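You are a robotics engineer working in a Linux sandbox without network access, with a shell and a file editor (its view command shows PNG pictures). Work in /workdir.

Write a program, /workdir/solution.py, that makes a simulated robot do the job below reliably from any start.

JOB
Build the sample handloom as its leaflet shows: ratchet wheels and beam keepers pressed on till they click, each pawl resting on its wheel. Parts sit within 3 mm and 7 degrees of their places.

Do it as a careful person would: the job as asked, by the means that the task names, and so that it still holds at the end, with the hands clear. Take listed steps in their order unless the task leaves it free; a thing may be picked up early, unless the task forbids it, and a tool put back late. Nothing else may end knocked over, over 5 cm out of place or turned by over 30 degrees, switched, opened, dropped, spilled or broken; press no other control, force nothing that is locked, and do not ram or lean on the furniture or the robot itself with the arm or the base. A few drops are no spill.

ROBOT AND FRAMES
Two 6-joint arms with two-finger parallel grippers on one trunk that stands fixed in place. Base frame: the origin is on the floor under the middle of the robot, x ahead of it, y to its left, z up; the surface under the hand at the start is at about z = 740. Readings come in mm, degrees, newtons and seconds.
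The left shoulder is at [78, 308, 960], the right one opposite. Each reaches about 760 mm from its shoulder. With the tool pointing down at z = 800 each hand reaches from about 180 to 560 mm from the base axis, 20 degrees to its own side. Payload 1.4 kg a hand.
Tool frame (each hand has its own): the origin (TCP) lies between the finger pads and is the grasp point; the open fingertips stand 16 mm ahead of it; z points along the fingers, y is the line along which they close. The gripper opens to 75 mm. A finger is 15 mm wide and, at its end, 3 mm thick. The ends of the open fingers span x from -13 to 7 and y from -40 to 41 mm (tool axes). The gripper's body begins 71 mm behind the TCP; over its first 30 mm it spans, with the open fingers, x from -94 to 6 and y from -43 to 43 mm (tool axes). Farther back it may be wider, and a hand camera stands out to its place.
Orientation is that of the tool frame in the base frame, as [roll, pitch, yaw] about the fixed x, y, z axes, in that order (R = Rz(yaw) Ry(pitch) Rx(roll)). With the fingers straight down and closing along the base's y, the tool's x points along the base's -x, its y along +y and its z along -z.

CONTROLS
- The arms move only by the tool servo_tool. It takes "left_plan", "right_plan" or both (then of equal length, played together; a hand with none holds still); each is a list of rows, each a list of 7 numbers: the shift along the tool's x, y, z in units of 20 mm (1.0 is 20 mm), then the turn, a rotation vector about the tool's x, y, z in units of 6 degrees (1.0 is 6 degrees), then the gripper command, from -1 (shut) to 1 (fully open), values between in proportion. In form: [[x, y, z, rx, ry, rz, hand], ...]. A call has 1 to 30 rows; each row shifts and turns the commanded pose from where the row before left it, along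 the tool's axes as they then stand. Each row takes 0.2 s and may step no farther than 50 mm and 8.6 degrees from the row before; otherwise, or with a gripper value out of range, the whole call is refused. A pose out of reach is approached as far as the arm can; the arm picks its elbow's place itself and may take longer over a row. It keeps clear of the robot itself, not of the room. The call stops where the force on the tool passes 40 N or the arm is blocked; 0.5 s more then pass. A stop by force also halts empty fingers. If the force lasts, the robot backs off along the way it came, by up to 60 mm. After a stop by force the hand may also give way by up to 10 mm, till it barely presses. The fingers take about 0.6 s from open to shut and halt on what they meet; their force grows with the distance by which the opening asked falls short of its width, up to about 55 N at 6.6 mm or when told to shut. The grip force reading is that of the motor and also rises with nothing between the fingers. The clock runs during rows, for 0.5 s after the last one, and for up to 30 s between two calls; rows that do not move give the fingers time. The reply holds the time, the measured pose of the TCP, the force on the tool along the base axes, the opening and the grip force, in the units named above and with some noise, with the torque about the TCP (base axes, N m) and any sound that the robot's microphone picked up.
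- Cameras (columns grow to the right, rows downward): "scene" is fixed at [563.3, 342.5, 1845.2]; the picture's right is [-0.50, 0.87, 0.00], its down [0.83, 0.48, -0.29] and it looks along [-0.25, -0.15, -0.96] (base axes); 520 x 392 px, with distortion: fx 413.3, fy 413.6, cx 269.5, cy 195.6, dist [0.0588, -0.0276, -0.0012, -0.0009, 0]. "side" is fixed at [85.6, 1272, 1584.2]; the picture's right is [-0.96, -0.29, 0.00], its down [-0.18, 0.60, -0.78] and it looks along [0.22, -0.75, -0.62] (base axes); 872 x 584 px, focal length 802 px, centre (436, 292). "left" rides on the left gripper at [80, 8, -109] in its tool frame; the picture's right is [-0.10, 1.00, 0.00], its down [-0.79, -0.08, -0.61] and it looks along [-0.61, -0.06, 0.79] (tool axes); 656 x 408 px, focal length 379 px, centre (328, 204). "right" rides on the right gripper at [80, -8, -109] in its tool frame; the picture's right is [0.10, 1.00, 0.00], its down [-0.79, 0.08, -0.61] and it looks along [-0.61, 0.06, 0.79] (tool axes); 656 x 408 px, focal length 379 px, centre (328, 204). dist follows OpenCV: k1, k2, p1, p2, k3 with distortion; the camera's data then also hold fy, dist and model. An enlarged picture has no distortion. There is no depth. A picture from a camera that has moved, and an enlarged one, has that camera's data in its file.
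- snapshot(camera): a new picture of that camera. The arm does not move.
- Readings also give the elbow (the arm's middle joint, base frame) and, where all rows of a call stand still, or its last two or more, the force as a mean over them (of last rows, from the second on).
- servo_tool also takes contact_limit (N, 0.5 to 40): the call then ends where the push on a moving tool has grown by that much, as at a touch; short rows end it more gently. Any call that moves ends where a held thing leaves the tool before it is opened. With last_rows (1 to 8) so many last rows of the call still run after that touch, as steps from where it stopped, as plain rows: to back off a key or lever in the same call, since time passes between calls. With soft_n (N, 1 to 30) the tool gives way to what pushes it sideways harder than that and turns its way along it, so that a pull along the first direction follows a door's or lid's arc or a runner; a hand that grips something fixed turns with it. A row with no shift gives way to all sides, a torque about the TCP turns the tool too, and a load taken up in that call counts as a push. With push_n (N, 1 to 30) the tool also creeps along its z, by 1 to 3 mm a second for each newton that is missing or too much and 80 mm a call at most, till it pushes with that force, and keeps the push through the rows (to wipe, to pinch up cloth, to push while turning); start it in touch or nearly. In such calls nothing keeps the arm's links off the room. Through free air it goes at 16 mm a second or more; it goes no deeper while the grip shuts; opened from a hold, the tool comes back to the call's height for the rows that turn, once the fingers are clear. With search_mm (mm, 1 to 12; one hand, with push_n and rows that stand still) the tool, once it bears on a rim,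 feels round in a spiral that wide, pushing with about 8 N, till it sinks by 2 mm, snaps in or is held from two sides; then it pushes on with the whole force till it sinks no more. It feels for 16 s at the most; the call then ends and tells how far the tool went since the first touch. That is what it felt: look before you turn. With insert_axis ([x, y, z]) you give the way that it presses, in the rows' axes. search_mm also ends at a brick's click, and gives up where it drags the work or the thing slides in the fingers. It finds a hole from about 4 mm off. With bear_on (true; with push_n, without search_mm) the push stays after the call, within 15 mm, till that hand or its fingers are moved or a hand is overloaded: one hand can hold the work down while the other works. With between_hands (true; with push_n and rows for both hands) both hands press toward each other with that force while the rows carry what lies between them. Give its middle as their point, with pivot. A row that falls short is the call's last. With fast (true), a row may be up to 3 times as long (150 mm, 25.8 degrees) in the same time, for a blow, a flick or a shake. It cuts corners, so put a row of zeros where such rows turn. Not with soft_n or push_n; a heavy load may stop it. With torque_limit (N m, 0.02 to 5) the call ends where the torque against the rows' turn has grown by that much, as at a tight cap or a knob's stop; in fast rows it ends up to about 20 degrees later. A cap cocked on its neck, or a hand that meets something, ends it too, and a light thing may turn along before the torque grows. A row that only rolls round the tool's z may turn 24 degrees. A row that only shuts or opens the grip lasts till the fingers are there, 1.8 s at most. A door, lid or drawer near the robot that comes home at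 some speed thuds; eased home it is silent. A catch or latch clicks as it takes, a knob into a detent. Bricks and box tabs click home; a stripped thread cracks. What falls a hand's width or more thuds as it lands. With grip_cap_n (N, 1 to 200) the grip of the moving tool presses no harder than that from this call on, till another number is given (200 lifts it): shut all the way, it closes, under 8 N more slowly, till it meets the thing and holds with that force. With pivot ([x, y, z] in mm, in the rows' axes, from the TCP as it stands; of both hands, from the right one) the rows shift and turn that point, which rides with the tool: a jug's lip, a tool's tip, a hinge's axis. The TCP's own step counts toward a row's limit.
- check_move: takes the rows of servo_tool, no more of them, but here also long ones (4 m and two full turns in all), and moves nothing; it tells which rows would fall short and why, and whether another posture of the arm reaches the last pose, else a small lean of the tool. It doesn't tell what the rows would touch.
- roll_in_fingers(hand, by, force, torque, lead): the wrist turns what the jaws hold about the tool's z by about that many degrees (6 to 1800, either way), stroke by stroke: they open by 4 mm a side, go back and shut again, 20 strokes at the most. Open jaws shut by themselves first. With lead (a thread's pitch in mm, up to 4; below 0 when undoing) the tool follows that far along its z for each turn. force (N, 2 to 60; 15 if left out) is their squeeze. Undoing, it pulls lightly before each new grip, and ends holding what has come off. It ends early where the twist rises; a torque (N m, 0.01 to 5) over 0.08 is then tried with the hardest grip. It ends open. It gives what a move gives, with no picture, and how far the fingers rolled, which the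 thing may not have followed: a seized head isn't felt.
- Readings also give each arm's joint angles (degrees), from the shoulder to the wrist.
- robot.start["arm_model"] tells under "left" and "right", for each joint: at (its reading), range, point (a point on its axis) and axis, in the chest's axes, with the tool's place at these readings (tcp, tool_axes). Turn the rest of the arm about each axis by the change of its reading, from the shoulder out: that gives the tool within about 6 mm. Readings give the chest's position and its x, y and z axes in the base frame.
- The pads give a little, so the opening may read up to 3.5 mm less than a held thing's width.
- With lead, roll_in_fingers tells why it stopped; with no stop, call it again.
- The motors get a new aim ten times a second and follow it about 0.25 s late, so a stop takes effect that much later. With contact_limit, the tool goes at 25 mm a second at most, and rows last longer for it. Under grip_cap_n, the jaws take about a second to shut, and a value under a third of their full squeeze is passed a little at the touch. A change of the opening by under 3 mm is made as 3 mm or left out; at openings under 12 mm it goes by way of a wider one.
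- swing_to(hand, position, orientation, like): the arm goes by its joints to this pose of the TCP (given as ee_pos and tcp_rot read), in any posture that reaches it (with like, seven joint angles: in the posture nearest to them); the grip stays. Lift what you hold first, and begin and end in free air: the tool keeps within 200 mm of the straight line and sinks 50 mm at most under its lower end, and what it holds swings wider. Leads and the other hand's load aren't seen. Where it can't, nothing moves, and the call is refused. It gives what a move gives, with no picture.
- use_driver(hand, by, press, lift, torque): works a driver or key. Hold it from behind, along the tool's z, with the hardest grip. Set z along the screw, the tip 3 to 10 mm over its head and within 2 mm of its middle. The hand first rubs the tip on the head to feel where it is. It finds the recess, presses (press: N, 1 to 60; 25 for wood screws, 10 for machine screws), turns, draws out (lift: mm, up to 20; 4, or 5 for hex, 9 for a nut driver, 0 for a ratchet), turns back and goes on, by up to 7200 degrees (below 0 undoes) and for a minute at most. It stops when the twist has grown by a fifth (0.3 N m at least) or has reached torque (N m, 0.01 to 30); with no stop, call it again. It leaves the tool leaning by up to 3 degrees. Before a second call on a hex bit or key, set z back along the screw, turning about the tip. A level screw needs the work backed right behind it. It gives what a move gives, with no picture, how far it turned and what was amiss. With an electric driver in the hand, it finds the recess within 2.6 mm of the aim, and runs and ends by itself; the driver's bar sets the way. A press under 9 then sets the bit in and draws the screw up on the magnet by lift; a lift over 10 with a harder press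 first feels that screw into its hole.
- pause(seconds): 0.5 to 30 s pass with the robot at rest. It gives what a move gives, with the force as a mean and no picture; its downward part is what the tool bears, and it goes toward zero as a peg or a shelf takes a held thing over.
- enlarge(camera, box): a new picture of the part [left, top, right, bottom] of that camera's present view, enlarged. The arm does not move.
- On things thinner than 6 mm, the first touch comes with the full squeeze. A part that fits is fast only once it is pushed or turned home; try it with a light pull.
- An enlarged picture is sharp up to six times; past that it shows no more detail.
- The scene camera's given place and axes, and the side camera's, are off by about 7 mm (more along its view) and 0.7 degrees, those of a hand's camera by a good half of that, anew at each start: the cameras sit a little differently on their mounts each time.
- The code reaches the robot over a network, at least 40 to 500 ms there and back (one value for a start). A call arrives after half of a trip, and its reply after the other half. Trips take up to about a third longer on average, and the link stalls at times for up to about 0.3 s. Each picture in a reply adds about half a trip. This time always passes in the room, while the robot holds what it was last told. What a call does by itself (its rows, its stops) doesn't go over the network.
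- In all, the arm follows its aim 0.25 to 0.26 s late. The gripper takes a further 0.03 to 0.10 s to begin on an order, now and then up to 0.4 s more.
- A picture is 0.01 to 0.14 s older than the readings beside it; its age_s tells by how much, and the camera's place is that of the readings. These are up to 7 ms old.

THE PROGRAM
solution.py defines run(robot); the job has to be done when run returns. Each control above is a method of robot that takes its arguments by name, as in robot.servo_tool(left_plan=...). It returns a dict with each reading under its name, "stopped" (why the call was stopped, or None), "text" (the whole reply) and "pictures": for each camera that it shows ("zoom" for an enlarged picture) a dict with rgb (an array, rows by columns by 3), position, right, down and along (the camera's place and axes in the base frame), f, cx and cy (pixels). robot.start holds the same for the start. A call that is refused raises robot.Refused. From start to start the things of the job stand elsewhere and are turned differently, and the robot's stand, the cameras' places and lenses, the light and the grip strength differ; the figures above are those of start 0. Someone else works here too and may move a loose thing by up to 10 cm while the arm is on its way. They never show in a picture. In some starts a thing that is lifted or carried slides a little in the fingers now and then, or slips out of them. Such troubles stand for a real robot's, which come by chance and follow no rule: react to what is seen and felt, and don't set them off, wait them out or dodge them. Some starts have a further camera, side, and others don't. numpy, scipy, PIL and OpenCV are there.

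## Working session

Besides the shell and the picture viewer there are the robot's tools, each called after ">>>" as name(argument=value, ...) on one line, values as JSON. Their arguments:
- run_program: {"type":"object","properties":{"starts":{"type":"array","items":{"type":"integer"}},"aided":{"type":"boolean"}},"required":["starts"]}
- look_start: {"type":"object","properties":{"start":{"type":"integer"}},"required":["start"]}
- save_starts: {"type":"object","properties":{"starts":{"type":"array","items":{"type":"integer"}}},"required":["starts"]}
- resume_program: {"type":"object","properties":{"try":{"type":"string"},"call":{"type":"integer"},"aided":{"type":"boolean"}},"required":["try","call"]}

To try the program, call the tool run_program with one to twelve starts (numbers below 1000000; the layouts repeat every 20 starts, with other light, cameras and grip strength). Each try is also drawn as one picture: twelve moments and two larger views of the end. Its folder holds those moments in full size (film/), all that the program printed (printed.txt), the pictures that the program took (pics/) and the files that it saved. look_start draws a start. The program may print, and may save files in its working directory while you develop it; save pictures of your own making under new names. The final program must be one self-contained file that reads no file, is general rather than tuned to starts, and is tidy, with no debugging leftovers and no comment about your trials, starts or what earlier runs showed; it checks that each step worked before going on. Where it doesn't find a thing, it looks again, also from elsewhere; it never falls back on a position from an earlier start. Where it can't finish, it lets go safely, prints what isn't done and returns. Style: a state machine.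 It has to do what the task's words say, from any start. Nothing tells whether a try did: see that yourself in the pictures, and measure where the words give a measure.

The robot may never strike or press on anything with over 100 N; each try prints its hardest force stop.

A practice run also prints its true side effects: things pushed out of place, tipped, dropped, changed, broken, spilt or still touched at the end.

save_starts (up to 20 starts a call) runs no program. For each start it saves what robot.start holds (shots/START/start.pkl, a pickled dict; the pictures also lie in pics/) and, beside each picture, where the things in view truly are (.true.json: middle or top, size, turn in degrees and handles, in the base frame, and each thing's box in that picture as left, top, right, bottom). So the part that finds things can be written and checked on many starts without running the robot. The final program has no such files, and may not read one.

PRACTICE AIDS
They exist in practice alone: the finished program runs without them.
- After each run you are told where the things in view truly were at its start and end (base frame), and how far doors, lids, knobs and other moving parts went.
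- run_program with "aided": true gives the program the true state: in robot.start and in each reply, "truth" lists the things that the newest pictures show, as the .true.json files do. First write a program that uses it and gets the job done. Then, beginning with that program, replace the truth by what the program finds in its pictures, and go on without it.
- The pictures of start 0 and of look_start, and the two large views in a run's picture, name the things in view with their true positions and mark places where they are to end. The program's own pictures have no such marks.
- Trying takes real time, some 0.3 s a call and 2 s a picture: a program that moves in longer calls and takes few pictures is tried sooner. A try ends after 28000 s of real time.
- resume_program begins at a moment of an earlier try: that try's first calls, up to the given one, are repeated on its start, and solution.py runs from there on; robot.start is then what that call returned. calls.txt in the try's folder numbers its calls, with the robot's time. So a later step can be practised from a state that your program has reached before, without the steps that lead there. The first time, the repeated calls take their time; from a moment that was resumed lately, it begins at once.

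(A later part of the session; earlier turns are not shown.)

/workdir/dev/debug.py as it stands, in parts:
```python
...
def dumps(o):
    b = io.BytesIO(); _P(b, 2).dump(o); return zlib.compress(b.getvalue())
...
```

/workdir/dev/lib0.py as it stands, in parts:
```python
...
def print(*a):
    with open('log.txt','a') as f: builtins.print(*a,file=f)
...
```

View /workdir/runs/058_start208/film.png

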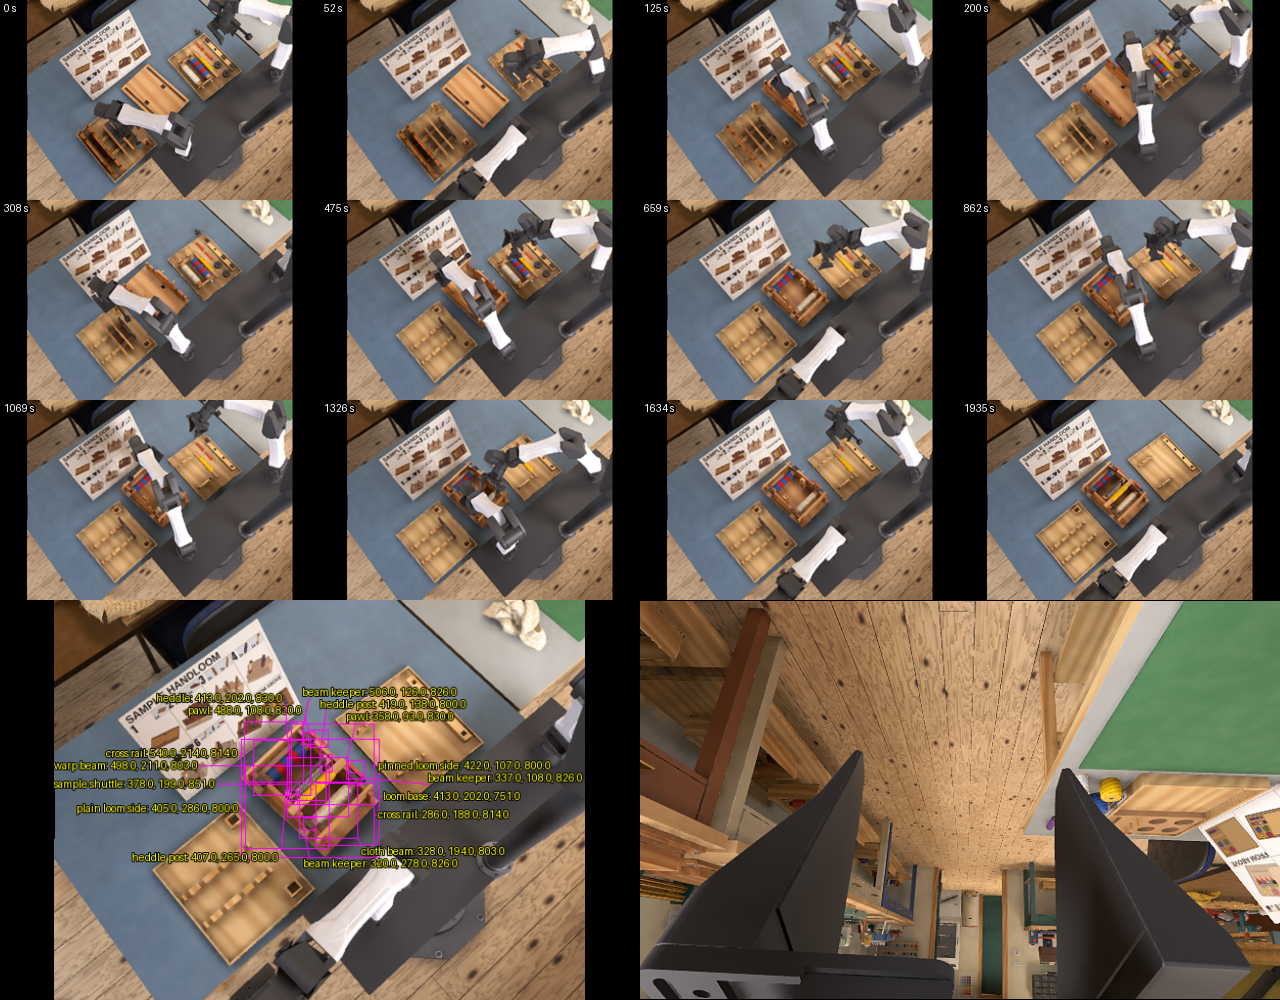

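```bash
cd /workdir && cat dev/e058.txt && cat runs/058_start208/printed.txt && grep -n "def pawl_place" -A25 src/f_loom.py && ls shots | head -30 && ls dev
```

```text
200 346 172 -89 251 171 800 344 300 814 345 257 803 243 236 831 410 173 800 431 173 800 348 44 814 348 87 803 246 106 831 282 171 800 346 172 830 347 207 851 260 256 826 263 86 826 430 258 826
203 342 248 -176 349 153 800 214 239 814 257 242 803 284 142 830 337 312 800 336 333 800 470 257 814 427 254 803 414 153 830 347 185 800 342 249 830 307 246 851 263 157 826 433 169 826 252 327 826
204 421 212 -88 325 209 800 417 339 814 419 296 803 318 274 831 485 213 800 505 214 800 423 84 814 423 126 803 322 144 830 357 210 800 421 211 830 420 247 851 333 294 826 338 124 826 503 299 826
205 389 306 -89 294 306 800 387 434 814 388 391 803 286 370 831 453 307 800 474 308 800 390 179 814 390 221 803 289 240 831 325 305 800 388 306 830 389 342 851 303 391 826 305 221 826 473 393 826
208 413 202 -174 422 107 800 286 188 814 328 194 803 358 93 830 407 265 800 405 286 800 540 214 814 498 211 803 488 108 830 419 138 800 413 202 830 378 199 851 337 108 826 506 126 826 320 278 826
209 422 215 -86 327 208 800 413 342 814 417 300 803 316 273 831 486 219 800 507 221 800 431 87 814 429 130 803 327 143 830 359 210 800 423 214 830 421 250 851 331 294 826 343 124 826 501 306 826
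211 419 206 -88 324 203 800 413 335 814 416 291 803 315 268 831 483 209 800 504 210 800 424 79 814 423 122 803 322 138 831 355 203 800 418 206 830 419 242 851 331 288 826 338 118 826 500 295 826
212 341 251 -178 344 155 800 213 245 814 256 248 803 279 147 830 339 314 800 337 335 800 468 255 814 425 254 803 409 152 830 344 186 800 342 250 830 306 249 851 259 162 826 429 169 826 252 332 826
213 419 177 -88 324 174 800 415 304 814 417 261 803 316 238 831 483 179 800 504 179 800 422 48 814 422 91 803 321 108 831 355 175 800 420 176 830 419 211 851 331 259 826 336 89 826 501 264 826
214 394 235 179 392 140 800 265 237 814 309 237 803 326 135 831 395 298 800 395 320 800 521 232 814 478 234 803 456 132 830 392 170 800 393 235 830 358 236 851 307 151 826 477 148 826 310 321 826
216 420 198 4 426 103 800 292 188 814 334 192 803 362 92 830 416 261 800 414 282 800 548 206 814 505 204 803 492 101 830 425 133 800 420 197 830 385 194 851 341 106 826 510 119 826 329 276 826
218 332 317 -83 426 329 800 348 190 814 342 233 803 440 265 830 268 309 800 248 307 800 317 444 814 321 402 803 423 394 831 395 324 800 331 316 830 337 282 851 427 243 826 406 412 826 258 222 826
Setback: the keeper is not where it was.
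The loom is built.
56:def pawl_place(s):
57-    """A pawl goes on raised over its wheel, and with its hub ahead, since a finger is in the way of its tip."""
58-    return Place('pawl', flat(s * 42, -100, 69.5, 90 - 90 * s) @ spun(X, 90) @ spun(Z, -3),
59-                 flat(s * 42, -99, 69.5, 90 - 93 * s) @ spun(X, 90) @ spun(Z, 5))
60-
61-
62-def leaflet_steps():
63-    return [
64-        [Place('plain side', flat(0, 85, -14)), Place('pinned side', flat(0, -85, -14))],
65-        [Place('post', flat(0, 64, -17, 180)), Place('post', flat(0, -64, -17))]
66-        + mirrored(lambda s: Place('rail', flat(s * 128, 0, 30, 90))),
67-        [Place('cloth beam', flat(-85, 0, 40.6, 90)), Place('warp beam', flat(85, 0, 40.6, 90))],
68-        mirrored(lambda s: Place('wheel', pose((s * 85, -100, 40.6)) @ spun(X, 90)))
69-        + [Place('keeper', flat(s * 85, t * 85, 66)) for t in (-1, 1) for s in (-1, 1)],
70-        mirrored(pawl_place) + [Place('heddle', flat(0, 0, 23, 90)), Place('shuttle', flat(-35, 0, 88, 90))]]
71-
72-
73-class Hold:
74-    """A family of grips: the fingertips at one of the tips, closing along across, and pointing along towards
75-    after a lean about across. They open by gap a side, and only a hold that fits is used to put a part in."""
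76-
77-    def __init__(self, tips, across, towards, width, leans=range(-60, 61, 10), gap=7.0, fits=True, cost=0.0):
78-        self.width, self.gap, self.fits = width, gap, fits
79-        self.tools, self.costs = [], []
80-        for (rank, tip), lean, y in itertools.product(enumerate(tips), leans, (across, -across)):
81-            z = turn(across, lean) @ towards
0
1
10
11
12
13
14
15
16
17
18
19
2
3
4
5
6
7
8
9
D.json
aims.py
arm0.pkl
arm1.py
arm2.py
cl.py
cols.pkl
debug.py
dims.py
drift.py
e057.txt
e058.txt
e1.py
e2.py
e3.py
e4.py
e5.py
e6.py
ed.py
ends.py
env.py
envd.py
faces.py
fake.py
fing.py
fnd.py
fv.py
goodviews.pkl
idt.py
ins.sh
kin0.py
kp.py
ks.py
ks.sh
lg.sh
lib0.py
loc.py
loc2.py
loct.py
m.py
meas.py
mk.py
mv.py
offs.py
plan1.py
plib.py
pm.py
sum.sh
surv.py
sv.py
t.py
t2.py
tr.py
trayfit.py
trayviews.pk
wholes.pk
x1.py
x10.py
x11.py
x12.py
x13.py
x14.py
x2.py
x3.py
x4.py
x5.py
x6.py
x7.py
x8.py
x9.py
xlib.py
zv.py
```

```bash
cd /workdir && cat > dev/pawls.py <<'E'
import numpy as np,sys
for f in sys.argv[1:]:
  for l in open(f):
    n,*v=l.split(); v=np.array(v,float); b,P=v[:3],v[3:].reshape(-1,3)
    # frame from the two rails, two beams (long baseline)
    ex=(P[6]-P[1])[:2]+(P[7]-P[2])[:2]; ex/=np.linalg.norm(ex)
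    ey=np.array([-ex[1],ex[0]])
    if (P[0][:2]-b[:2])@ey>0: ey=-ey
    L=np.c_[(P[:,:2]-b[:2])@ex,(P[:,:2]-b[:2])@ey,P[:,2]]
    print(n,'pinned y %.1f'%L[0,1],'pawls',np.round(L[3],1),np.round(L[8],1),'rel side %.1f %.1f'%(L[3,1]-L[0,1],L[8,1]-L[0,1]))
E
python3 dev/pawls.py dev/e057.txt dev/e058.txt; ls shots/0 shots/0/pics; python3 -c "
import json,glob
d=json.load(open(glob.glob('shots/0/pics/*scene.true.json')[0]))
print(json.dumps(d)[:3500])"
```

```text
188 pinned y -95.4 pawls [ -65.4 -102.1  830. ] [  64.4 -100.8  830. ] rel side -6.6 -5.4
196 pinned y -95.1 pawls [ -65.9 -101.9  831. ] [  64.5 -101.5  830. ] rel side -6.8 -6.3
198 pinned y -95.6 pawls [ -65.3 -101.   830. ] [  64.6 -101.3  831. ] rel side -5.4 -5.6
192 pinned y -95.0 pawls [ -65.6 -100.7  831. ] [  64.5 -100.3  831. ] rel side -5.7 -5.3
199 pinned y -96.0 pawls [ -66.1 -101.3  830. ] [  63.9 -100.8  830. ] rel side -5.2 -4.8
186 pinned y -95.0 pawls [ -65.5 -100.3  830. ] [  64.5 -100.7  831. ] rel side -5.3 -5.7
187 pinned y -95.0 pawls [ -64.8 -101.2  830. ] [ 65.2 -99.8 831. ] rel side -6.2 -4.8
195 pinned y -95.1 pawls [ -64.9 -101.5  831. ] [  64.3 -101.8  830. ] rel side -6.3 -6.7
182 pinned y -95.1 pawls [ -64.3 -101.1  831. ] [  65.8 -100.   831. ] rel side -6.0 -4.9
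181 pinned y -95.0 pawls [ -66.2 -101.2  830. ] [  63.8 -100.8  831. ] rel side -6.2 -5.8
197 pinned y -95.0 pawls [ -64.2 -100.8  831. ] [  65.8 -101.2  831. ] rel side -5.8 -6.2
190 pinned y -95.0 pawls [ -64.5 -101.3  831. ] [  65.5 -100.7  830. ] rel side -6.3 -5.7
200 pinned y -95.0 pawls [ -65.7 -101.9  831. ] [  64.3 -101.1  831. ] rel side -6.9 -6.1
203 pinned y -95.3 pawls [ -65.3 -101.7  830. ] [ 65.1 -99.8 830. ] rel side -6.4 -4.6
204 pinned y -96.0 pawls [ -64.4 -101.5  831. ] [  65.7 -100.6  830. ] rel side -5.5 -4.5
205 pinned y -95.0 pawls [ -65.2 -102.2  831. ] [  64.8 -100.8  831. ] rel side -7.2 -5.8
208 pinned y -95.4 pawls [ -65.7 -102.9  830. ] [  65.1 -101.1  830. ] rel side -7.5 -5.7
209 pinned y -95.3 pawls [ -65.3 -101.7  831. ] [ 65.1 -99.8 830. ] rel side -6.4 -4.6
211 pinned y -95.0 pawls [ -66.3 -101.3  831. ] [ 63.8 -99.8 831. ] rel side -6.2 -4.7
212 pinned y -96.0 pawls [ -65.9 -101.6  830. ] [  64.2 -101.5  830. ] rel side -5.5 -5.4
213 pinned y -95.0 pawls [ -63.9 -101.2  831. ] [ 66.2 -99.9 831. ] rel side -6.2 -4.9
214 pinned y -95.0 pawls [ -66.1 -101.3  831. ] [  63.9 -101.8  830. ] rel side -6.2 -6.8
216 pinned y -95.2 pawls [ -65.3 -101.7  830. ] [  65.  -101.8  830. ] rel side -6.5 -6.6
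218 pinned y -94.8 pawls [ -64.8 -100.8  830. ] [ 65.3 -99.7 831. ] rel side -6.1 -5.0
shots/0:
pics
start.pkl

shots/0/pics:
000_left.json
000_left.png
000_left.true.json
000_right.json
000_right.png
000_right.true.json
000_scene.json
000_scene.png
000_scene.true.json
000_side.json
000_side.png
000_side.true.json
{"time_s": 0.0, "things": [{"name": "loom base", "centre": [345.0, 172.0, 751.0], "size": [320.0, 210.0, 22.0], "yaw": -89.0, "tilt": 0, "foot_top_z": [740.0, 762.0], "box": [190, 159, 329, 280]}, {"name": "pinned loom side", "centre": [328.0, 560.0, 801.0], "size": [290.0, 32.0, 105.0], "yaw": 3.0, "tilt": 0, "foot_top_z": [749.0, 854.0], "box": [371, 229, 427, 341]}, {"name": "cross rail", "centre": [330.0, 512.0, 771.0], "size": [206.0, 10.0, 44.0], "yaw": 3.0, "tilt": 0, "foot_top_z": [749.0, 793.0], "box": [357, 279, 377, 312]}, {"name": "cloth beam", "centre": [358.0, -59.0, 772.0], "size": [33.0, 33.0, 217.0], "yaw": -93.0, "tilt": 90, "foot_top_z": [755.0, 789.0], "box": [157, 148, 209, 214]}, {"name": "pawl", "centre": [380.0, -223.0, 751.0], "size": [64.0, 18.0, 10.0], "yaw": -3.0, "tilt": 0, "foot_top_z": [746.0, 756.0], "box": [126, 151, 143, 170]}, {"name": "heddle post", "centre": [215.0, 397.0, 804.0], "size": [24.0, 20.0, 110.0], "yaw": -87.0, "tilt": 0, "foot_top_z": [749.0, 859.0], "box": [354, 201, 366, 220]}, {"name": "plain loom side", "centre": [325.0, 614.0, 801.0], "size": [290.0, 12.0, 105.0], "yaw": 3.0, "tilt": 0, "foot_top_z": [749.0, 854.0], "box": [386, 237, 444, 349]}, {"name": "cross rail", "centre": [333.0, 470.0, 771.0], "size": [206.0, 10.0, 44.0], "yaw": 3.0, "tilt": 0, "foot_top_z": [749.0, 793.0], "box": [341, 261, 365, 304]}, {"name": "warp beam", "centre": [355.0, -123.0, 772.0], "size": [39.0, 39.0, 217.0], "yaw": -93.0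, "tilt": 90, "foot_top_z": [752.0, 792.0], "box": [137, 137, 191, 201]}, {"name": "pawl", "centre": [458.0, -227.0, 751.0], "size": [64.0, 18.0, 10.0], "yaw": -3.0, "tilt": 0, "foot_top_z": [746.0, 756.0], "box": [108, 172, 126, 192]}, {"name": "heddle post", "centre": [459.0, 411.0, 804.0], "size": [24.0, 20.0, 110.0], "yaw": -87.0, "tilt": 0, "foot_top_z": [749.0, 859.0], "box": [311, 290, 328, 304]}, {"name": "heddle", "centre": [335.0, 428.0, 794.0], "size": [123.0, 10.0, 90.0], "yaw": 3.0, "tilt": 0, "foot_top_z": [749.0, 839.0], "box": [333, 254, 351, 282]}, {"name": "sample shuttle", "centre": [352.0, -171.0, 755.0], "size": [27.0, 200.0, 19.0], "yaw": -93.0, "tilt": 0, "foot_top_z": [746.0, 765.0], "box": [129, 131, 179, 191]}, {"name": "beam keeper", "centre": [201.0, -278.0, 760.0], "size": [30.0, 15.0, 29.0], "yaw": 171.0, "tilt": 0, "foot_top_z": [746.0, 775.0], "box": [146, 95, 158, 107]}, {"name": "beam keeper", "centre": [312.0, -267.0, 764.0], "size": [30.0, 15.0, 29.0], "yaw": -3.0, "tilt": 0, "foot_top_z": [750.0, 779.0], "box": [127, 125, 138, 138]}, {"name": "beam keeper", "centre": [356.0, -289.0, 765.0], "size": [30.0, 15.0, 29.0], "yaw": -3.0, "tilt": 1, "foot_top_z": [750.0, 779.0], "box": [111, 135, 123, 146]}]}
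```

```bash
cd /workdir && grep -n "class Threading" -A110 src/h_build.py
```

```text
202:class Threading(Insertion):
203-    """Leads a wheel or a pawl onto its pin, till the inner finger meets the loom.
204-
205-    Under the lightest push the loom's frame rocks away by ROCK mm or LEAN degrees, so only the cameras tell how far
206-    the part is on."""
207-
208-    ROCK, LEAN, PUSH, SPRING = 7.0, 3.8, 7.5, 4.5
209-
210-    def bear(self, press, push=(0, 0), across=None):
211-        """The part is held to its line, since friction would carry the loose beam along with it."""
212-        super().bear(press, push, self.spot if across is None else across)
213-
214-    def attempt(self):
215-        self.hover()
216-        self.shift = self.shift - self.ROCK * self.frame[:3, 2]
217-        self.descend(self.LIGHT, free=True)
218-        self.measure(self.LEAN)
219-        at = self.where()
220-        if np.abs(at[:2]).max() > self.ASTRAY or at[2] < -self.ASTRAY:
221-            return False
222-        if at[2] > self.fitting.short:
223-            self.sweep(V, self.signs[V], 0.5)
224-        self.leaning[:] = False
225-        for press in (3, 4, 5, 6, 7):
226-            self.bear(press)
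227-        self.measure(self.LEAN)
228-        at = self.where()
229-        return -self.ASTRAY < at[2] < self.fitting.short and np.linalg.norm(at[:2]) < self.ASTRAY
230-
231-    def ease(self):
232-        self.bear(0)
233-
234-
235-class Laying(Insertion):
236-    """Lays the shuttle or a keeper into its notches. Nothing guides it along V, so it is set right by sight."""
237-
238-    def bear(self, press, push=(0, 0), across=None):
239-        super().bear(press, push, ((self.where() if across is None else across)[U], 0))
240-
241-    def pecks(self, rim, axes):
242-        """A part that stalls in its notch may have turned in the fingers, so it is looked at first."""
243-        self.bear(0)
244-        self.measure()
245-        yield self.descend(self.FIRM)
246-        yield from super().pecks(rim, axes)
247-
248-    def attempt(self):
249-        """A part that sticks in its notch stays there, since it would pull the loom's side up with it."""
250-        if super().attempt():
251-            return True
252-        self.bear(0)
253-        at = self.where()
254-        self.lead(at[:2], at[2] + 4.5)
255-        return self.where()[2] < at[2] + 1.8 and at[2] < self.fitting.entry - 7
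256-
257-    def ease(self):
258-        """Lifts the part a little to set it right. If it then comes down on the rim, it is led in anew."""
259-        self.leaning[:] = False
260-        self.bear(0)
261-        for _ in range(0 if self.arm.clicked else 3):
262-            self.arm.settle(self.tool((0, 0), 4), 1.5, tries=1)
263-            self.measure()
264-            self.arm.settle(self.tool((0, 0), 3.5), 1.0, tries=2)
265-            self.lead(self.where(self.arm.aimed)[:2], -1.0)
266-            if self.where()[2] > self.fitting.entry - 5 and self.go_home():
267-                self.bear(0)
268-            if abs(self.where()[V]) < 1.6:
269-                break
270-
271-
272-class Press:
273-    """Presses a keeper home with the tips of the shut fingers. Points and turns are in the base's frame."""
274-
275-    OPENING, MOST = 0.0, 27
276-
277-    def __init__(self, world, seat):
278-        self.world, self.foothold, options = world, self.aim_at(seat), []
279-        for self.arm, self.R in itertools.product(world.arms, self.stances()):
280-            tool = self.tool(self.foothold, self.OPENING)
281-            qs = self.arm.joints(np.array([shifted(tool, 8 * Z), tool @ pose(-Planner.BACK * Z)]))
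282-            if np.isfinite(strain(qs)).all():
283-                aims = np.array([self.arm.strained(tool, self.pushes(tool, force)) for force in (0, self.MOST)])
284-                cost = strain(np.clip([*qs, aims[1]], LOWEST + 1, HIGHEST - 1)).mean() + np.abs(aims[1] - qs[0]).max() / 8
285-                options.append((cost + 8 * (1 + self.R[2, 2]), self.arm, self.R, qs, aims))
286-        options = [(cost + cramped(min(*Mover(arm, world.things, self.OPENING).room(qs, 8.0),
287-                                       *Mover.guard(arm, aims, self.OPENING) + 8), 2.0), arm, R)
288-                   for cost, arm, R, qs, aims in sorted(options, key=lambda option: option[0])[:60]]
289-        cost, self.arm, self.R = min(options, key=lambda option: option[0], default=(np.inf, None, None))
290-        if not np.isfinite(cost):
291-            raise Setback('there is no room to press the part home')
292-
293-    @staticmethod
294-    def aim_at(seat):
295-        return seat[:3, 3] + 13 * Z
296-
297-    @staticmethod
298-    def stances():
299-        return [turn(Y, a) @ turn(X, b) @ turn(Z, yaw) @ DOWN
300-                for a in range(-40, 41, 20) for b in range(-40, 41, 20) for yaw in range(0, 360, 45)]
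301-
302-    def tip(self, opening):
303-        """The point of the tool that bears down."""
304-        return TIP - np.clip(60 * self.R[2] * (1, 1, 0), (-5.5, -2, 0), (5.5, 2, 0))
305-
306-    def tool(self, point, opening):
307-        return self.world.base.T @ pose(point - self.R @ self.tip(opening), self.R)
308-
309-    def pushes(self, tool, force):
310-        return [(apply(tool, self.tip(self.arm.opening)), -force * Z)]
311-
312-    def where(self):
```

```bash
cd /workdir && python3 - <<'E'
from PIL import Image, ImageDraw
import glob
S=[200,203,204,205,208,209,211,212,213,214,216,218]
W=Image.new('RGB',(4*480,3*400))
for i,s in enumerate(S):
    f=sorted(glob.glob(f'runs/058_start{s}/pics/*_zoom.png'),key=lambda p:int(p.split('/')[-1].split('_')[0]))
    im=Image.open(f[-1]); print(s,f[-1],im.size)
    im.thumbnail((480,400)); W.paste(im,((i%4)*480,(i//4)*400)); ImageDraw.Draw(W).text(((i%4)*480+4,(i//4)*400+4),str(s),fill='yellow')
W.save('/tmp/ends058.png')
E
```

```text
200 runs/058_start200/pics/1608_zoom.png (656, 408)
203 runs/058_start203/pics/1776_zoom.png (656, 408)
204 runs/058_start204/pics/1592_zoom.png (520, 392)
205 runs/058_start205/pics/1544_zoom.png (520, 392)
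208 runs/058_start208/pics/1464_zoom.png (520, 392)
209 runs/058_start209/pics/1709_zoom.png (520, 392)
211 runs/058_start211/pics/1733_zoom.png (520, 392)
212 runs/058_start212/pics/1572_zoom.png (520, 392)
213 runs/058_start213/pics/1674_zoom.png (520, 392)
214 runs/058_start214/pics/1689_zoom.png (656, 408)
216 runs/058_start216/pics/1578_zoom.png (520, 392)
218 runs/058_start218/pics/1547_zoom.png (520, 392)
```

View /tmp/ends058.png

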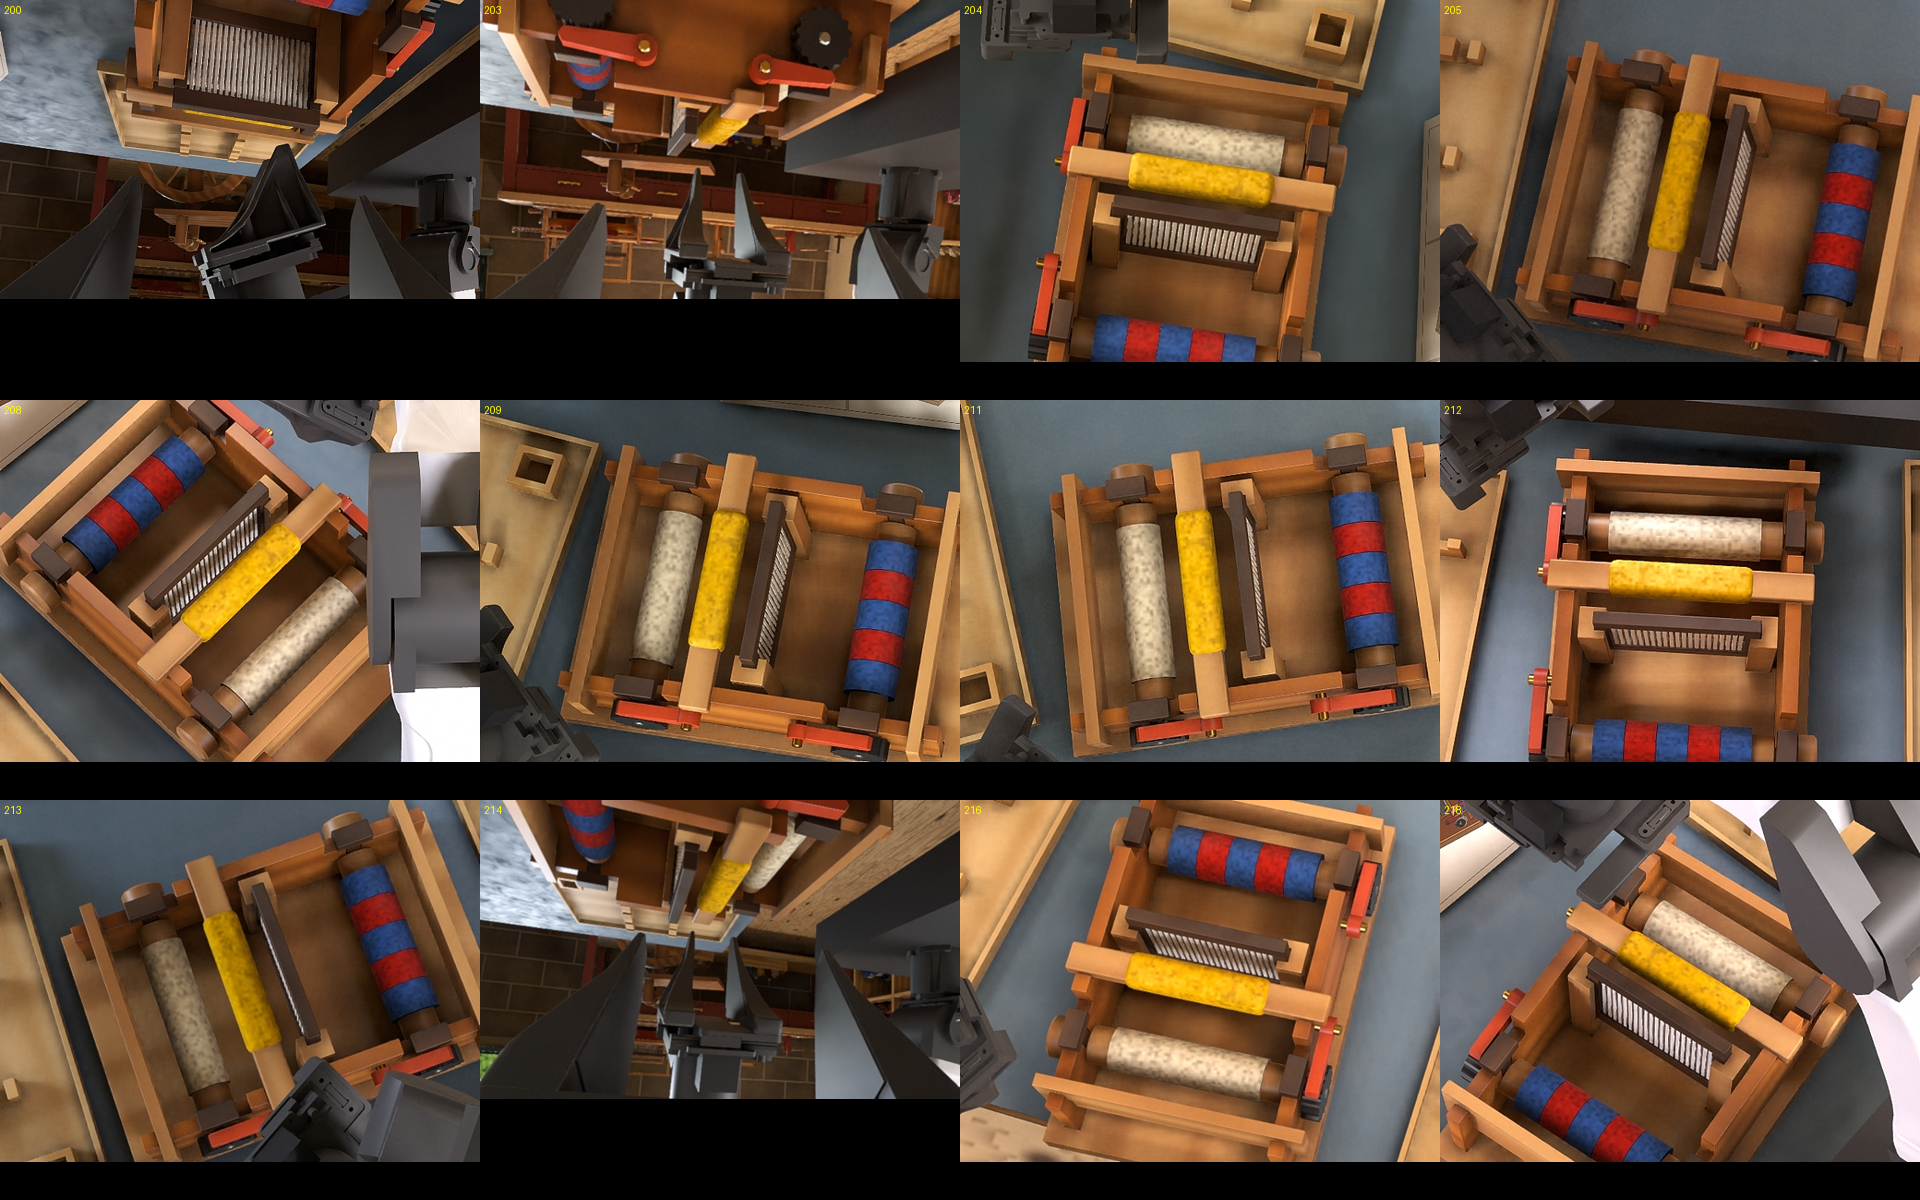

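```bash
cd /workdir && grep -n -i "pawl" src/*.py | head -50; grep -n "class Fitting" -A60 src/*.py | head -120
```

```text
src/b_models.py:66:def pawl_shape():
src/b_models.py:122:    'pawl': pawl_shape(),
src/b_models.py:138:    + [('wheel', flat(x, -50, 13)) for x in (-115, -45)] + [('pawl', flat(x, -50, 11)) for x in (8, 86)]
src/f_loom.py:28:    'pawl': Fitting(5, {16: (V,)}, (0, -12), (0, 3), way=Y, short=7),
src/f_loom.py:37:        'pawl': ((0, 1.5, 0), (0, 3, 0)), 'heddle': ((1, 1, 0), 0), 'shuttle': ((1, 1, 0), 0)}
src/f_loom.py:56:def pawl_place(s):
src/f_loom.py:57:    """A pawl goes on raised over its wheel, and with its hub ahead, since a finger is in the way of its tip."""
src/f_loom.py:58:    return Place('pawl', flat(s * 42, -100, 69.5, 90 - 90 * s) @ spun(X, 90) @ spun(Z, -3),
src/f_loom.py:70:        mirrored(pawl_place) + [Place('heddle', flat(0, 0, 23, 90)), Place('shuttle', flat(-35, 0, 88, 90))]]
src/f_loom.py:172:           'plain side': (Z, Y, -Y), 'pinned side': (Z, -Y, (0, 0.97, 0.23)), 'pawl': (Z, (-0.08, 1, 0)),
src/h_build.py:203:    """Leads a wheel or a pawl onto its pin, till the inner finger meets the loom.
src/h_build.py:670:        manner = {'wheel': Threading, 'pawl': Threading, 'keeper': Laying, 'shuttle': Laying}.get(self.part.name, Insertion)
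src/f_loom.py:6:class Fitting:
src/f_loom.py-7-    """How a kind of part goes home, along way in the base's frame. U and V are the two directions across that way.
src/f_loom.py-8-
src/f_loom.py-9-    The part leads with a point nose mm ahead of its origin. rims tells with how many mm to go it can land on
src/f_loom.py-10-    something, and in which directions it is then to be swept. In each direction it comes leaning by slant degrees
src/f_loom.py-11-    and aside mm from its middle, and its guides may give way by give mm. For the last short mm there is no room
src/f_loom.py-12-    for the fingers to open, and it may be let go with enough mm to go."""
src/f_loom.py-13-
src/f_loom.py-14-    def __init__(self, nose, rims, slant, aside, give=(0, 0), way=-Z, short=0.0, enough=2.5, clicks=False):
src/f_loom.py-15-        self.nose, self.rims, self.way, self.short, self.enough, self.clicks = nose, rims, way, short, enough, clicks
src/f_loom.py-16-        self.slant, self.aside, self.give = (np.array(pair, float) for pair in (slant, aside, give))
src/f_loom.py-17-        self.levels = np.array([max((left for left, axes in rims.items() if axis in axes), default=0) for axis in (U, V)])
src/f_loom.py-18-        self.entry = max(rims) + 2
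src/f_loom.py-19-
src/f_loom.py-20-
src/f_loom.py-21-FITTINGS = {
src/f_loom.py-22-    'side': Fitting(0, {14: (V, U), 7: (U,)}, (1, 12), (3, 4), (4, 0)),
src/f_loom.py-23-    'post': Fitting(0, {17: (V, U)}, (8, 8), (4, 4)),
src/f_loom.py-24-    'rail': Fitting(-18, {36: (V,), 18: (U,)}, (12, 0), (3.5, 0), (0, 4)),
src/f_loom.py-25-    'beam': Fitting(0, {41: (V,), 30: (U,)}, (0, 0), (0, 0), (0, 3), enough=12),
src/f_loom.py-26-    'wheel': Fitting(7, {17: (V,)}, (0, -12), (0, 3), way=Y, short=9, clicks=True),
src/f_loom.py-27-    'keeper': Fitting(17, {17: (U,), 7: (V,)}, (12, 0), (4, 0), enough=4, clicks=True),
src/f_loom.py-28-    'pawl': Fitting(5, {16: (V,)}, (0, -12), (0, 3), way=Y, short=7),
src/f_loom.py-29-    'heddle': Fitting(0, {74: (U,), 67: (U, V)}, (10, 3.5), (3.5, 3), (4, 4)),
src/f_loom.py-30-    'shuttle': Fitting(5, {8: (U,)}, (8, 0), (4, 0), (2, 4)),
src/f_loom.py-31-}
src/f_loom.py-32-
src/f_loom.py-33-
src/f_loom.py-34-# How loosely the parts sit in the loom: sigmas of their shift in mm and their turn in degrees, in the base's axes.
src/f_loom.py-35-PLAY = {'side': ((0.3, 0.4, 0), (1.5, 0, 0)), 'post': ((0.3, 0.3, 0), (0.8, 0.8, 0)), 'rail': ((0.4, 0.8, 0), 0),
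src/f_loom.py-36-        'beam': ((0.3, 1.8, 0), 0), 'wheel': ((0, 2, 0), (0, 6, 0)), 'keeper': ((0, 1, 0), 0),
src/f_loom.py-37-        'pawl': ((0, 1.5, 0), (0, 3, 0)), 'heddle': ((1, 1, 0), 0), 'shuttle': ((1, 1, 0), 0)}
src/f_loom.py-38-
src/f_loom.py-39-
src/f_loom.py-40-class Place:
src/f_loom.py-41-    """Where a part belongs, in the base's frame. It is put in at T, from where it settles at home."""
src/f_loom.py-42-
src/f_loom.py-43-    def __init__(self, kind, home, T=None):
src/f_loom.py-44-        self.kind, self.home, self.fitting = kind, home, FITTINGS[kind.split()[-1]]
src/f_loom.py-45-        self.T = home if T is None else T
src/f_loom.py-46-        self.settling = home @ inv(self.T)
src/f_loom.py-47-        self.part, self.done, self.fast, self.pressed = None, False, False, False
src/f_loom.py-48-
src/f_loom.py-49-    def holds(self, T):
src/f_loom.py-50-        """Tells whether the part, at the pose T in the base's frame, sits here."""
src/f_loom.py-51-        shape, off = SHAPES[self.kind], inv(self.home) @ T
src/f_loom.py-52-        near = np.linalg.norm(apply(off, shape.middle) - shape.middle) < 3.5 and shape.depth(apply(off, shape.corners)).max() < 5.5
src/f_loom.py-53-        return near and min(apart(off, alike)[1] for alike in kind_of(self.kind).alike) < 30
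src/f_loom.py-54-
src/f_loom.py-55-
src/f_loom.py-56-def pawl_place(s):
src/f_loom.py-57-    """A pawl goes on raised over its wheel, and with its hub ahead, since a finger is in the way of its tip."""
src/f_loom.py-58-    return Place('pawl', flat(s * 42, -100, 69.5, 90 - 90 * s) @ spun(X, 90) @ spun(Z, -3),
src/f_loom.py-59-                 flat(s * 42, -99, 69.5, 90 - 93 * s) @ spun(X, 90) @ spun(Z, 5))
src/f_loom.py-60-
src/f_loom.py-61-
src/f_loom.py-62-def leaflet_steps():
src/f_loom.py-63-    return [
src/f_loom.py-64-        [Place('plain side', flat(0, 85, -14)), Place('pinned side', flat(0, -85, -14))],
src/f_loom.py-65-        [Place('post', flat(0, 64, -17, 180)), Place('post', flat(0, -64, -17))]
src/f_loom.py-66-        + mirrored(lambda s: Place('rail', flat(s * 128, 0, 30, 90))),
```

```bash
cd /workdir && sed -n 312,480p src/h_build.py
```

```text
    def where(self):
        return apply(inv(self.world.base.T) @ self.arm.tool, self.tip(self.arm.opening))

    def anchor(self):
        return np.r_[self.foothold[:2], self.where()[2]]

    def bear(self, force):
        tool = self.tool(np.minimum(self.anchor(), self.foothold + (np.inf, np.inf, 15)), self.arm.opening)
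        self.arm.bear(tool, self.pushes(tool, force))

    def land(self):
        arm, world = self.arm, self.world
        world.park(world.other(arm))
        arm.jaws(self.OPENING)
        world.reach(arm, self.tool(self.foothold, self.OPENING) @ pose(-30 * Z))
        world.look(arm, starts=24)
        arm.settle(self.tool(self.foothold + 8 * Z, self.OPENING))
        arm.slide(self.tool(self.foothold - 3 * Z, self.OPENING), step=2.0)

    def step(self, force):
        """Presses with a force, and tells whether the fingers are still where they belong."""
        self.bear(force)
        return -14 < self.where()[2] - self.foothold[2] < 9

    def leave(self):
        self.arm.slide(self.arm.aimed @ pose(-Planner.BACK * Z), step=5.0)

    def run(self):
        """Presses ever harder till the part clicks, and tells whether it did."""
        self.land()
        self.arm.clicked = False
        for force in range(3, self.MOST + 1, 2):
            if not self.step(force) or self.arm.clicked:
                break
        for force in np.arange(force - 6, -6, -6).clip(0):
            self.bear(force)
        self.leave()
        return self.arm.clicked


class Clamp(Press):
    """Presses a wheel home: one fingertip leans on the beam's core, and the other one squeezes the wheel on.

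    The beam lies loose, so it is that fingertip's friction that holds it against the push, and its load keeps the
    loom from sliding."""

    OPENING = 62.0

    @staticmethod
    def aim_at(seat):
        return np.array([seat[0, 3], -65, 55.6])

    @staticmethod
    def stances():
        return [turn(Y, lean) @ turn(X, 11) @ turn(Z, yaw) @ DOWN for lean in range(-40, 41, 10) for yaw in (0, 180)]

    def tip(self, opening):
        return TIP + np.sign(self.R[1, 1]) * opening / 2 * Y

    def pushes(self, tool, force):
        inner = self.tip(self.arm.opening)
        return [(apply(tool, inner), -(force + 7) * Z), (apply(tool, inner * (1, -1, 1)), force * self.world.base.T[:3, 1])]

    def anchor(self):
        return np.r_[self.foothold[0], self.where()[1:]]

    def land(self):
        super().land()
        for opening in (54, 47, 42):
            self.bear(0)
            self.arm.jaws(opening)

    def step(self, force):
        self.bear(force)
        self.arm.jaws(0, squeeze=2 + 0.7 * force)
        return self.arm.opening > 24

    def leave(self):
        """Opened wide, the inner finger would push the beam out of the wheel again."""
        self.arm.jaws(self.arm.opening + 3, squeeze=3)
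        super().leave()


def haul(world, goal):
    """Draws the base along the table to about a pose, by one of its ledges."""
    base, kind = world.base, kind_of('base')
    things = [t for t in world.things if t is not base]
    costs = np.array([kind.costs + sum(working(arm, things, T @ kind.tools, kind.openings, Planner.LIFT * Z) for T in (base.T, goal))
                      for arm in world.arms])
    if not np.isfinite(costs.min()):
        raise Setback('there is no way to take hold of the base')
    side, k = np.unravel_index(costs.argmin(), costs.shape)
    arm, tool, opening = world.arms[side], kind.tools[k], kind.openings[k]
    world.reach(arm, base.T @ tool @ pose(-Planner.BACK * Z))
    world.look(arm, starts=24)
    if not arm.seize(base.T @ tool, opening, kind.widths[k]):
        raise Setback('the fingers missed the base')
    grip, way, pull = inv(arm.tool) @ base.T, unit(goal[:3, 3] - base.T[:3, 3]), 1
    for T in line(arm.tool, goal @ inv(grip), 10.0):
        for pull in range(pull, 11):
            arm.bear(T, [(T[:3, 3], pull * way + 1.5 * Z)])
            if (T[:3, 3] - arm.tool[:3, 3]) @ way < 4:
                break
    arm.relax()
    moved = arm.tool @ grip
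    base.T = flat(*moved[:2, 3], base.T[2, 3], heading(moved))
    arm.let_go(opening)
    world.park(arm)
    for holder in world.holders:
        world.refit(holder)


# ---------------------------------------------------------------- the job

class Builder:
    """The state machine: each state does one thing, checks it, and returns the next state or raises a Setback."""

    PATIENCE, HOPELESS, MARGIN, JAMMED = 8, 1000.0, 15 * X, 4.3

    def __init__(self, robot):
        self.world, self.steps = World(robot), leaflet_steps()
        self.place, self.legs, self.holding, self.insertion = None, [], None, None
        self.setbacks, self.misses, self.rested, self.swapped = 0, [], None, False
        self.hauls = self.inspections = 0

    def run(self, state):
        while state:
            try:
                state = state()
            except (Setback, ValueError, self.world.robot.Refused) as setback:
                print(f'Setback: {setback}.')
                self.setbacks += 1
                state = self.recover if self.setbacks <= self.PATIENCE else self.give_up
                if self.setbacks > self.PATIENCE + 2:
                    break
        undone = [place.kind for place in self.places if not place.done]
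        print('Not done: ' + ', '.join(undone) + '.' if undone else 'The loom is built.')

    @property
    def places(self):
        return [place for step in self.steps for place in step]

    @property
    def part(self):
        return self.place.part

    @property
    def held(self):
        """The leg by which the part is in a hand, if it is."""
        if self.holding and self.holding.arm.load:
            self.holding.tool = inv(self.holding.arm.grip)
            return self.holding
        return None

    def planner(self, leeway, manner=Planner):
        world = self.world
        return manner(world.arms, world.things, self.part, self.place, world.base.T, leeway, self.setbacks)

    def confirm(self, fit):
        """A tray or the base may have been moved since it was last seen."""
        for holder in self.world.holders:
            if fit.count[holder] > 100 and fit.support[holder] < 0.25 and self.setbacks < 3:
                raise Setback(f'the {holder.name} is not where it was')

    def rise(self):
        for arm in self.world.arms:
            self.world.travel(arm, arm.raised)
            self.world.park(arm)
        return self.survey
```

```bash
cd /workdir && sed -n 640,860p src/h_build.py; sed -n 20,80p src/b_models.py
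```

```text
    def put_back(self):
        self.legs = [self.planner(3.5).returning(self.held, self.rested.T)]
        return self.put_down

    def offer(self):
        leg = self.legs.pop(0)
        self.world.reach(leg.arm, leg.end @ leg.tool)
        self.world.look(leg.arm)
        self.setbacks += not self.legs[0].fits
        return self.spot

    def put_down(self):
        world, leg, part = self.world, self.legs[0], self.part
        arm = leg.arm
        world.park(world.other(arm))
        world.reach(arm, shifted(leg.end, Planner.LIFT * Z) @ leg.tool)
        world.look(arm)
        arm.settle(shifted(leg.end, 24 * Z) @ inv(arm.grip))
        arm.set_down(36.0)
        arm.let_go(leg.opening)
        part.holder = world.holder_under(part)
        self.setbacks += 1
        if self.setbacks > self.PATIENCE:
            return self.finish
        return self.search if leg.ending == Leg.PUT_BACK else self.plan

    def carry(self):
        world, arm = self.world, self.legs[0].arm
        fitting, end = self.place.fitting, self.legs[0].end
        manner = {'wheel': Threading, 'pawl': Threading, 'keeper': Laying, 'shuttle': Laying}.get(self.part.name, Insertion)
        insertion = manner(world, arm, fitting, inv(world.base.T) @ end)
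        world.park(world.other(arm))
        world.reach(arm, insertion.tool((0, 0), fitting.entry + Planner.STAND_OFF))
        self.confirm(world.look(arm, starts=24))
        insertion.choose_leans()
        insertion.post_watcher(arm)
        self.insertion = insertion
        return self.insert

    def insert(self):
        insertion = self.insertion
        insertion.arm.clicked = False
        if not insertion.go_home():
            self.holding.fits = False
            raise Setback(f'the {self.part.name} does not go in with this grip')
        insertion.ease()
        return self.release

    def release(self):
        leg, seat, self.insertion = self.legs.pop(0), self.insertion.seat, None
        self.world.build_in(self.part, self.place.settling @ seat)
        leg.arm.let_go(leg.opening)
        self.place.fast, self.place.pressed = leg.arm.clicked or not self.place.fitting.clicks, False
        return self.check if self.place.fast else self.press

    def press(self):
        manner = Clamp if self.part.name == 'wheel' else Press
        self.place.pressed = True
        self.place.fast = any(manner(self.world, self.world.built[self.part]).run() for _ in range(2))
        if not self.place.fast:
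            raise Setback(f'the {self.part.name} does not click')
        return self.check

    def sits(self, place, arm):
        """Looks, and if in doubt from elsewhere again, whether a part sits in its place.

        A part that has clicked home may lie hidden under others."""
        world, part = self.world, place.part
        for again in (False, True):
            if again:
                arm = world.show(apply(world.base.T, place.home[:3, 3]), part) or arm
            play = Freedom([part], part.T[:3, 3], 1.5 + 0.015 * (part.shape.high - part.shape.low), 2, part.T[:3, :3])
            fit = world.look(arm, [part], [play], 32, close=part)
            if fit.support[part] > 0.5 and not fit.hides(part) and place.holds(inv(world.base.T) @ part.T):
                return True
        return fit.hides(part) and place.fitting.clicks

    def check(self):
        arm = min(self.world.arms, key=lambda arm: apart(arm.tool, self.part.T)[0])
        if not self.sits(self.place, arm):
            raise Setback(f'the {self.part.name} is not in its place')
        self.place.done = True
        return self.choose

    def inspect(self):
        """Looks whether the parts that sit loosest are still in their places."""
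        self.inspections += 1
        for self.place in self.steps[-2] + self.steps[-1]:
            if not self.sits(self.place, self.world.nearest(self.world.base.T[:3, 3])):
                self.place.done, self.setbacks, self.misses, self.rested = False, 0, [], None
                return self.search if self.inspections < 4 else self.finish
        return self.finish

    def withdraw(self, arm):
        """Takes the strain off an arm, and draws it and its load back from whatever they touch."""
        arm.relax()
        if not arm.load and arm.opening > arm.asked + 3:
            arm.jaws(arm.opening + 8)
        for _ in range(2):
            if self.world.mover(arm).room([arm.q])[0] < 6:
                out = self.insertion.frame[:3, 2] if self.insertion else Z
                with contextlib.suppress(Setback):
                    arm.slide(shifted(arm.aimed, 40 * (out if arm.load else -arm.tool[:3, 2])), step=8.0)

    def recover(self):
        """Frees both hands after a setback, and takes the job up again from what is found.

        A keeper that gives trouble again and again may have turned in the fingers unseen, so it is put back."""
        for arm in sorted(self.world.arms, key=lambda arm: bool(arm.load)):
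            self.withdraw(arm)
        self.insertion = None
        if not self.place:
            return self.rise
        if not self.held:
            return self.search
        for holder in self.world.holders:
            self.world.refit(holder)
        return self.put_back if self.setbacks > 2 and self.part.name == 'keeper' else self.weigh

    def search(self):
        """Finds the trays, the base and the part anew."""
        world, part = self.world, self.part
        world.built.pop(part, None)
        if self.rested and apart(part.T, self.rested.T)[0] < Planner.LIFT + 30:
            part.T, part.holder = self.rested.T, self.rested.holder
        for arm in world.arms:
            world.park(arm)
        for holder in world.holders:
            world.refit(holder)
        self.rested = None
        if not Search(world, part, self.misses).run():
            raise Setback(f'the {part.name} is not to be found')
        part.holder, seat = world.holder_under(part), inv(world.base.T) @ part.T
        if not self.place.holds(seat) or self.place.pressed and not self.place.fast:
            return self.plan
        world.build_in(part, min(self.place.home @ kind_of(part.name).alike, key=lambda T: apart(T, seat)[1]))
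        return self.press if self.place.fitting.clicks and not self.place.fast else self.check

    def give_up(self):
        for arm in self.world.arms:
            self.withdraw(arm)
        return self.put_back if self.held else self.finish

    def finish(self):
        for arm in self.world.arms:
            self.world.park(arm)
        return None


def run(robot):
    builder = Builder(robot)
    builder.run(builder.rise)

ORIGIN = (0, 0, 0)


def mirrored(make):
    return [make(s) for s in (-1, 1)]


def base_shape():
    """The origin is the middle of the top; x runs along the grooves."""
    deep = (-14, 0)
    solids = [box((-150, 150), (-95, 95), (-22, -19.5), ANY, seen=False), box((-160, 160), (-105, 105), (-19.5, -14), WOOD),
              box((-160, 160), (-53.5, 53.5), deep, WOOD)]
    for s in (-1, 1):
        solids += [box((-160, 160), (s * 91.5, s * 105), deep, WOOD), box((-160, 160), (s * 74.5, s * 78.5), deep, WOOD)]
        solids += mirrored(lambda t: box((t * 145.5, t * 160), (s * 78.5, s * 91.5), deep, WOOD))
        solids += mirrored(lambda t: box((t * 12.5, t * 160), (s * 53.5, s * 74.5), deep, WOOD))
    return Shape(solids)


def comb(xs, half, lows, highs, colour):
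    return [box(xs[i:i + 2], (-half, half), zs, colour) for i, zs in enumerate(zip(lows, highs))]


def side_shape(pinned):
    xs = [-145, -133.6, -122.4, -91.6, -78.4, -60, -46.5, -23.5, 60, 78.4, 91.6, 122.4, 133.6, 145]
    tops = [80, 62, 80, 48.6, 80, 105, 97, 105, 80, 48.6, 80, 62, 80]
    pins = mirrored(lambda s: rod((s * 42, 0, 83.7), Y, (-25.5, -6), 3.8, METAL)) if pinned else []
    return Shape(comb(xs, 6, [0] * 13, tops, SIDE) + pins)


def beam_shape(yarn):
    """x runs from the steel stub to the knob."""
    core = [((-110, -94.8), 4, METAL), ((-94.8, 92.6), 6, WOOD), ((-77.5, 77.5), 15, WOOD), ((92.6, 107.6), 16.9, WOOD)]
    return Shape([rod(ORIGIN, X, *piece) for piece in core + yarn])


def wheel_shape():
    """Its flanks mirror whatever is near, so only the toothed rims of its faces are looked for."""
    rim = [turn(Z, 22.5 * k + a) @ (r, 0, 0) for k in range(16) for a, r in ((-8, 20), (-2.5, 22), (2.5, 22), (8, 20))]
    body = Solid([turn(Z, 22.5 * k) @ (21, 0, z) for k in range(16) for z in (-6.9, 6.9)], METAL, seen=False)
    face = Solid([turn(Z, 45 * k) @ (16, 0, z) for k in range(8) for z in (-7, 7)], GREY, seen=False)
    lines = [(a + z * Z, b + z * Z) for a, b in zip(rim, rim[1:] + rim[:1]) for z in (-7, 7)]
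    return Shape([body, face], mirrored(lambda s: ((0, 0, 7 * s), Z, 4.6)), lines, spacing=1.5)


def pawl_shape():
    """The origin is the middle of the hole; x runs to the tip."""
    shank = Solid([(x, s * y, z) for x, y in ((4, 7.5), (52, 4.8), (54.7, 0)) for s in (-1, 1) for z in (-5, 5)], RED)
    return Shape([rod(ORIGIN, Z, (-5, 5), 9, RED), shank], holes=mirrored(lambda s: ((0, 0, 5 * s), Z, 4.3)), spacing=1.5)


def keeper_shape():
    """With its rounded edges it looks a quarter of a mm smaller all round than it is."""
    return Shape([box((-14.75, 14.75), (-7.25, 7.25), (0.25, 11.75), BROWN),
                  box((-5.75, 5.75), (-5.75, 5.75), (-16.75, 0.25), BROWN)], spacing=1.0)


def tray_solids(ys):
    rim = (5.5, 15.5)
    return ([box((-160, 160), ys, (0, 5.5), TAN), box((-160, 160), (ys[0], ys[0] + 5), rim, TAN),
```

```bash
cd /workdir && ls; ls runs | head -30; ls /tmp/*.png | head -100; ls runs/00[1-3]*/pics | head -80
```

```text
dev
final_a.py
pics
runs
shots
solution.py
src
src_057
src_old10
src_old11
src_old12
src_old13
src_old14
src_old15
src_old16
src_old5
src_old6
src_old7
src_old8
src_old9
start0
v
002_start1
003_start1
004_start1
005_start0
005_start10
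005_start13
005_start4
006_start0
007_start0
008_start0
009_start0
009_start11
009_start8
010_start10
011_start10
012_start10
013_start10
014_start10
015_start10
016_start10
017_start0
017_start10
017_start3
017_start4
018_start0
018_start1
018_start10
018_start13
018_start15
018_start3
/tmp/ends058.png
runs/002_start1/pics:
000_left.json
000_left.png
000_right.json
000_right.png
000_scene.json
000_scene.png
000_side.json
000_side.png
001_zoom.json
001_zoom.png
002_zoom.json
002_zoom.png
003_zoom.json
003_zoom.png
004_zoom.json
004_zoom.png
005_zoom.json
005_zoom.png
006_zoom.json
006_zoom.png
007_zoom.json
007_zoom.png
008_zoom.json
008_zoom.png
009_zoom.json
009_zoom.png

runs/003_start1/pics:
000_left.json
000_left.png
000_right.json
000_right.png
000_scene.json
000_scene.png
000_side.json
000_side.png
051_left.json
051_left.png
052_zoom.json
052_zoom.png
```

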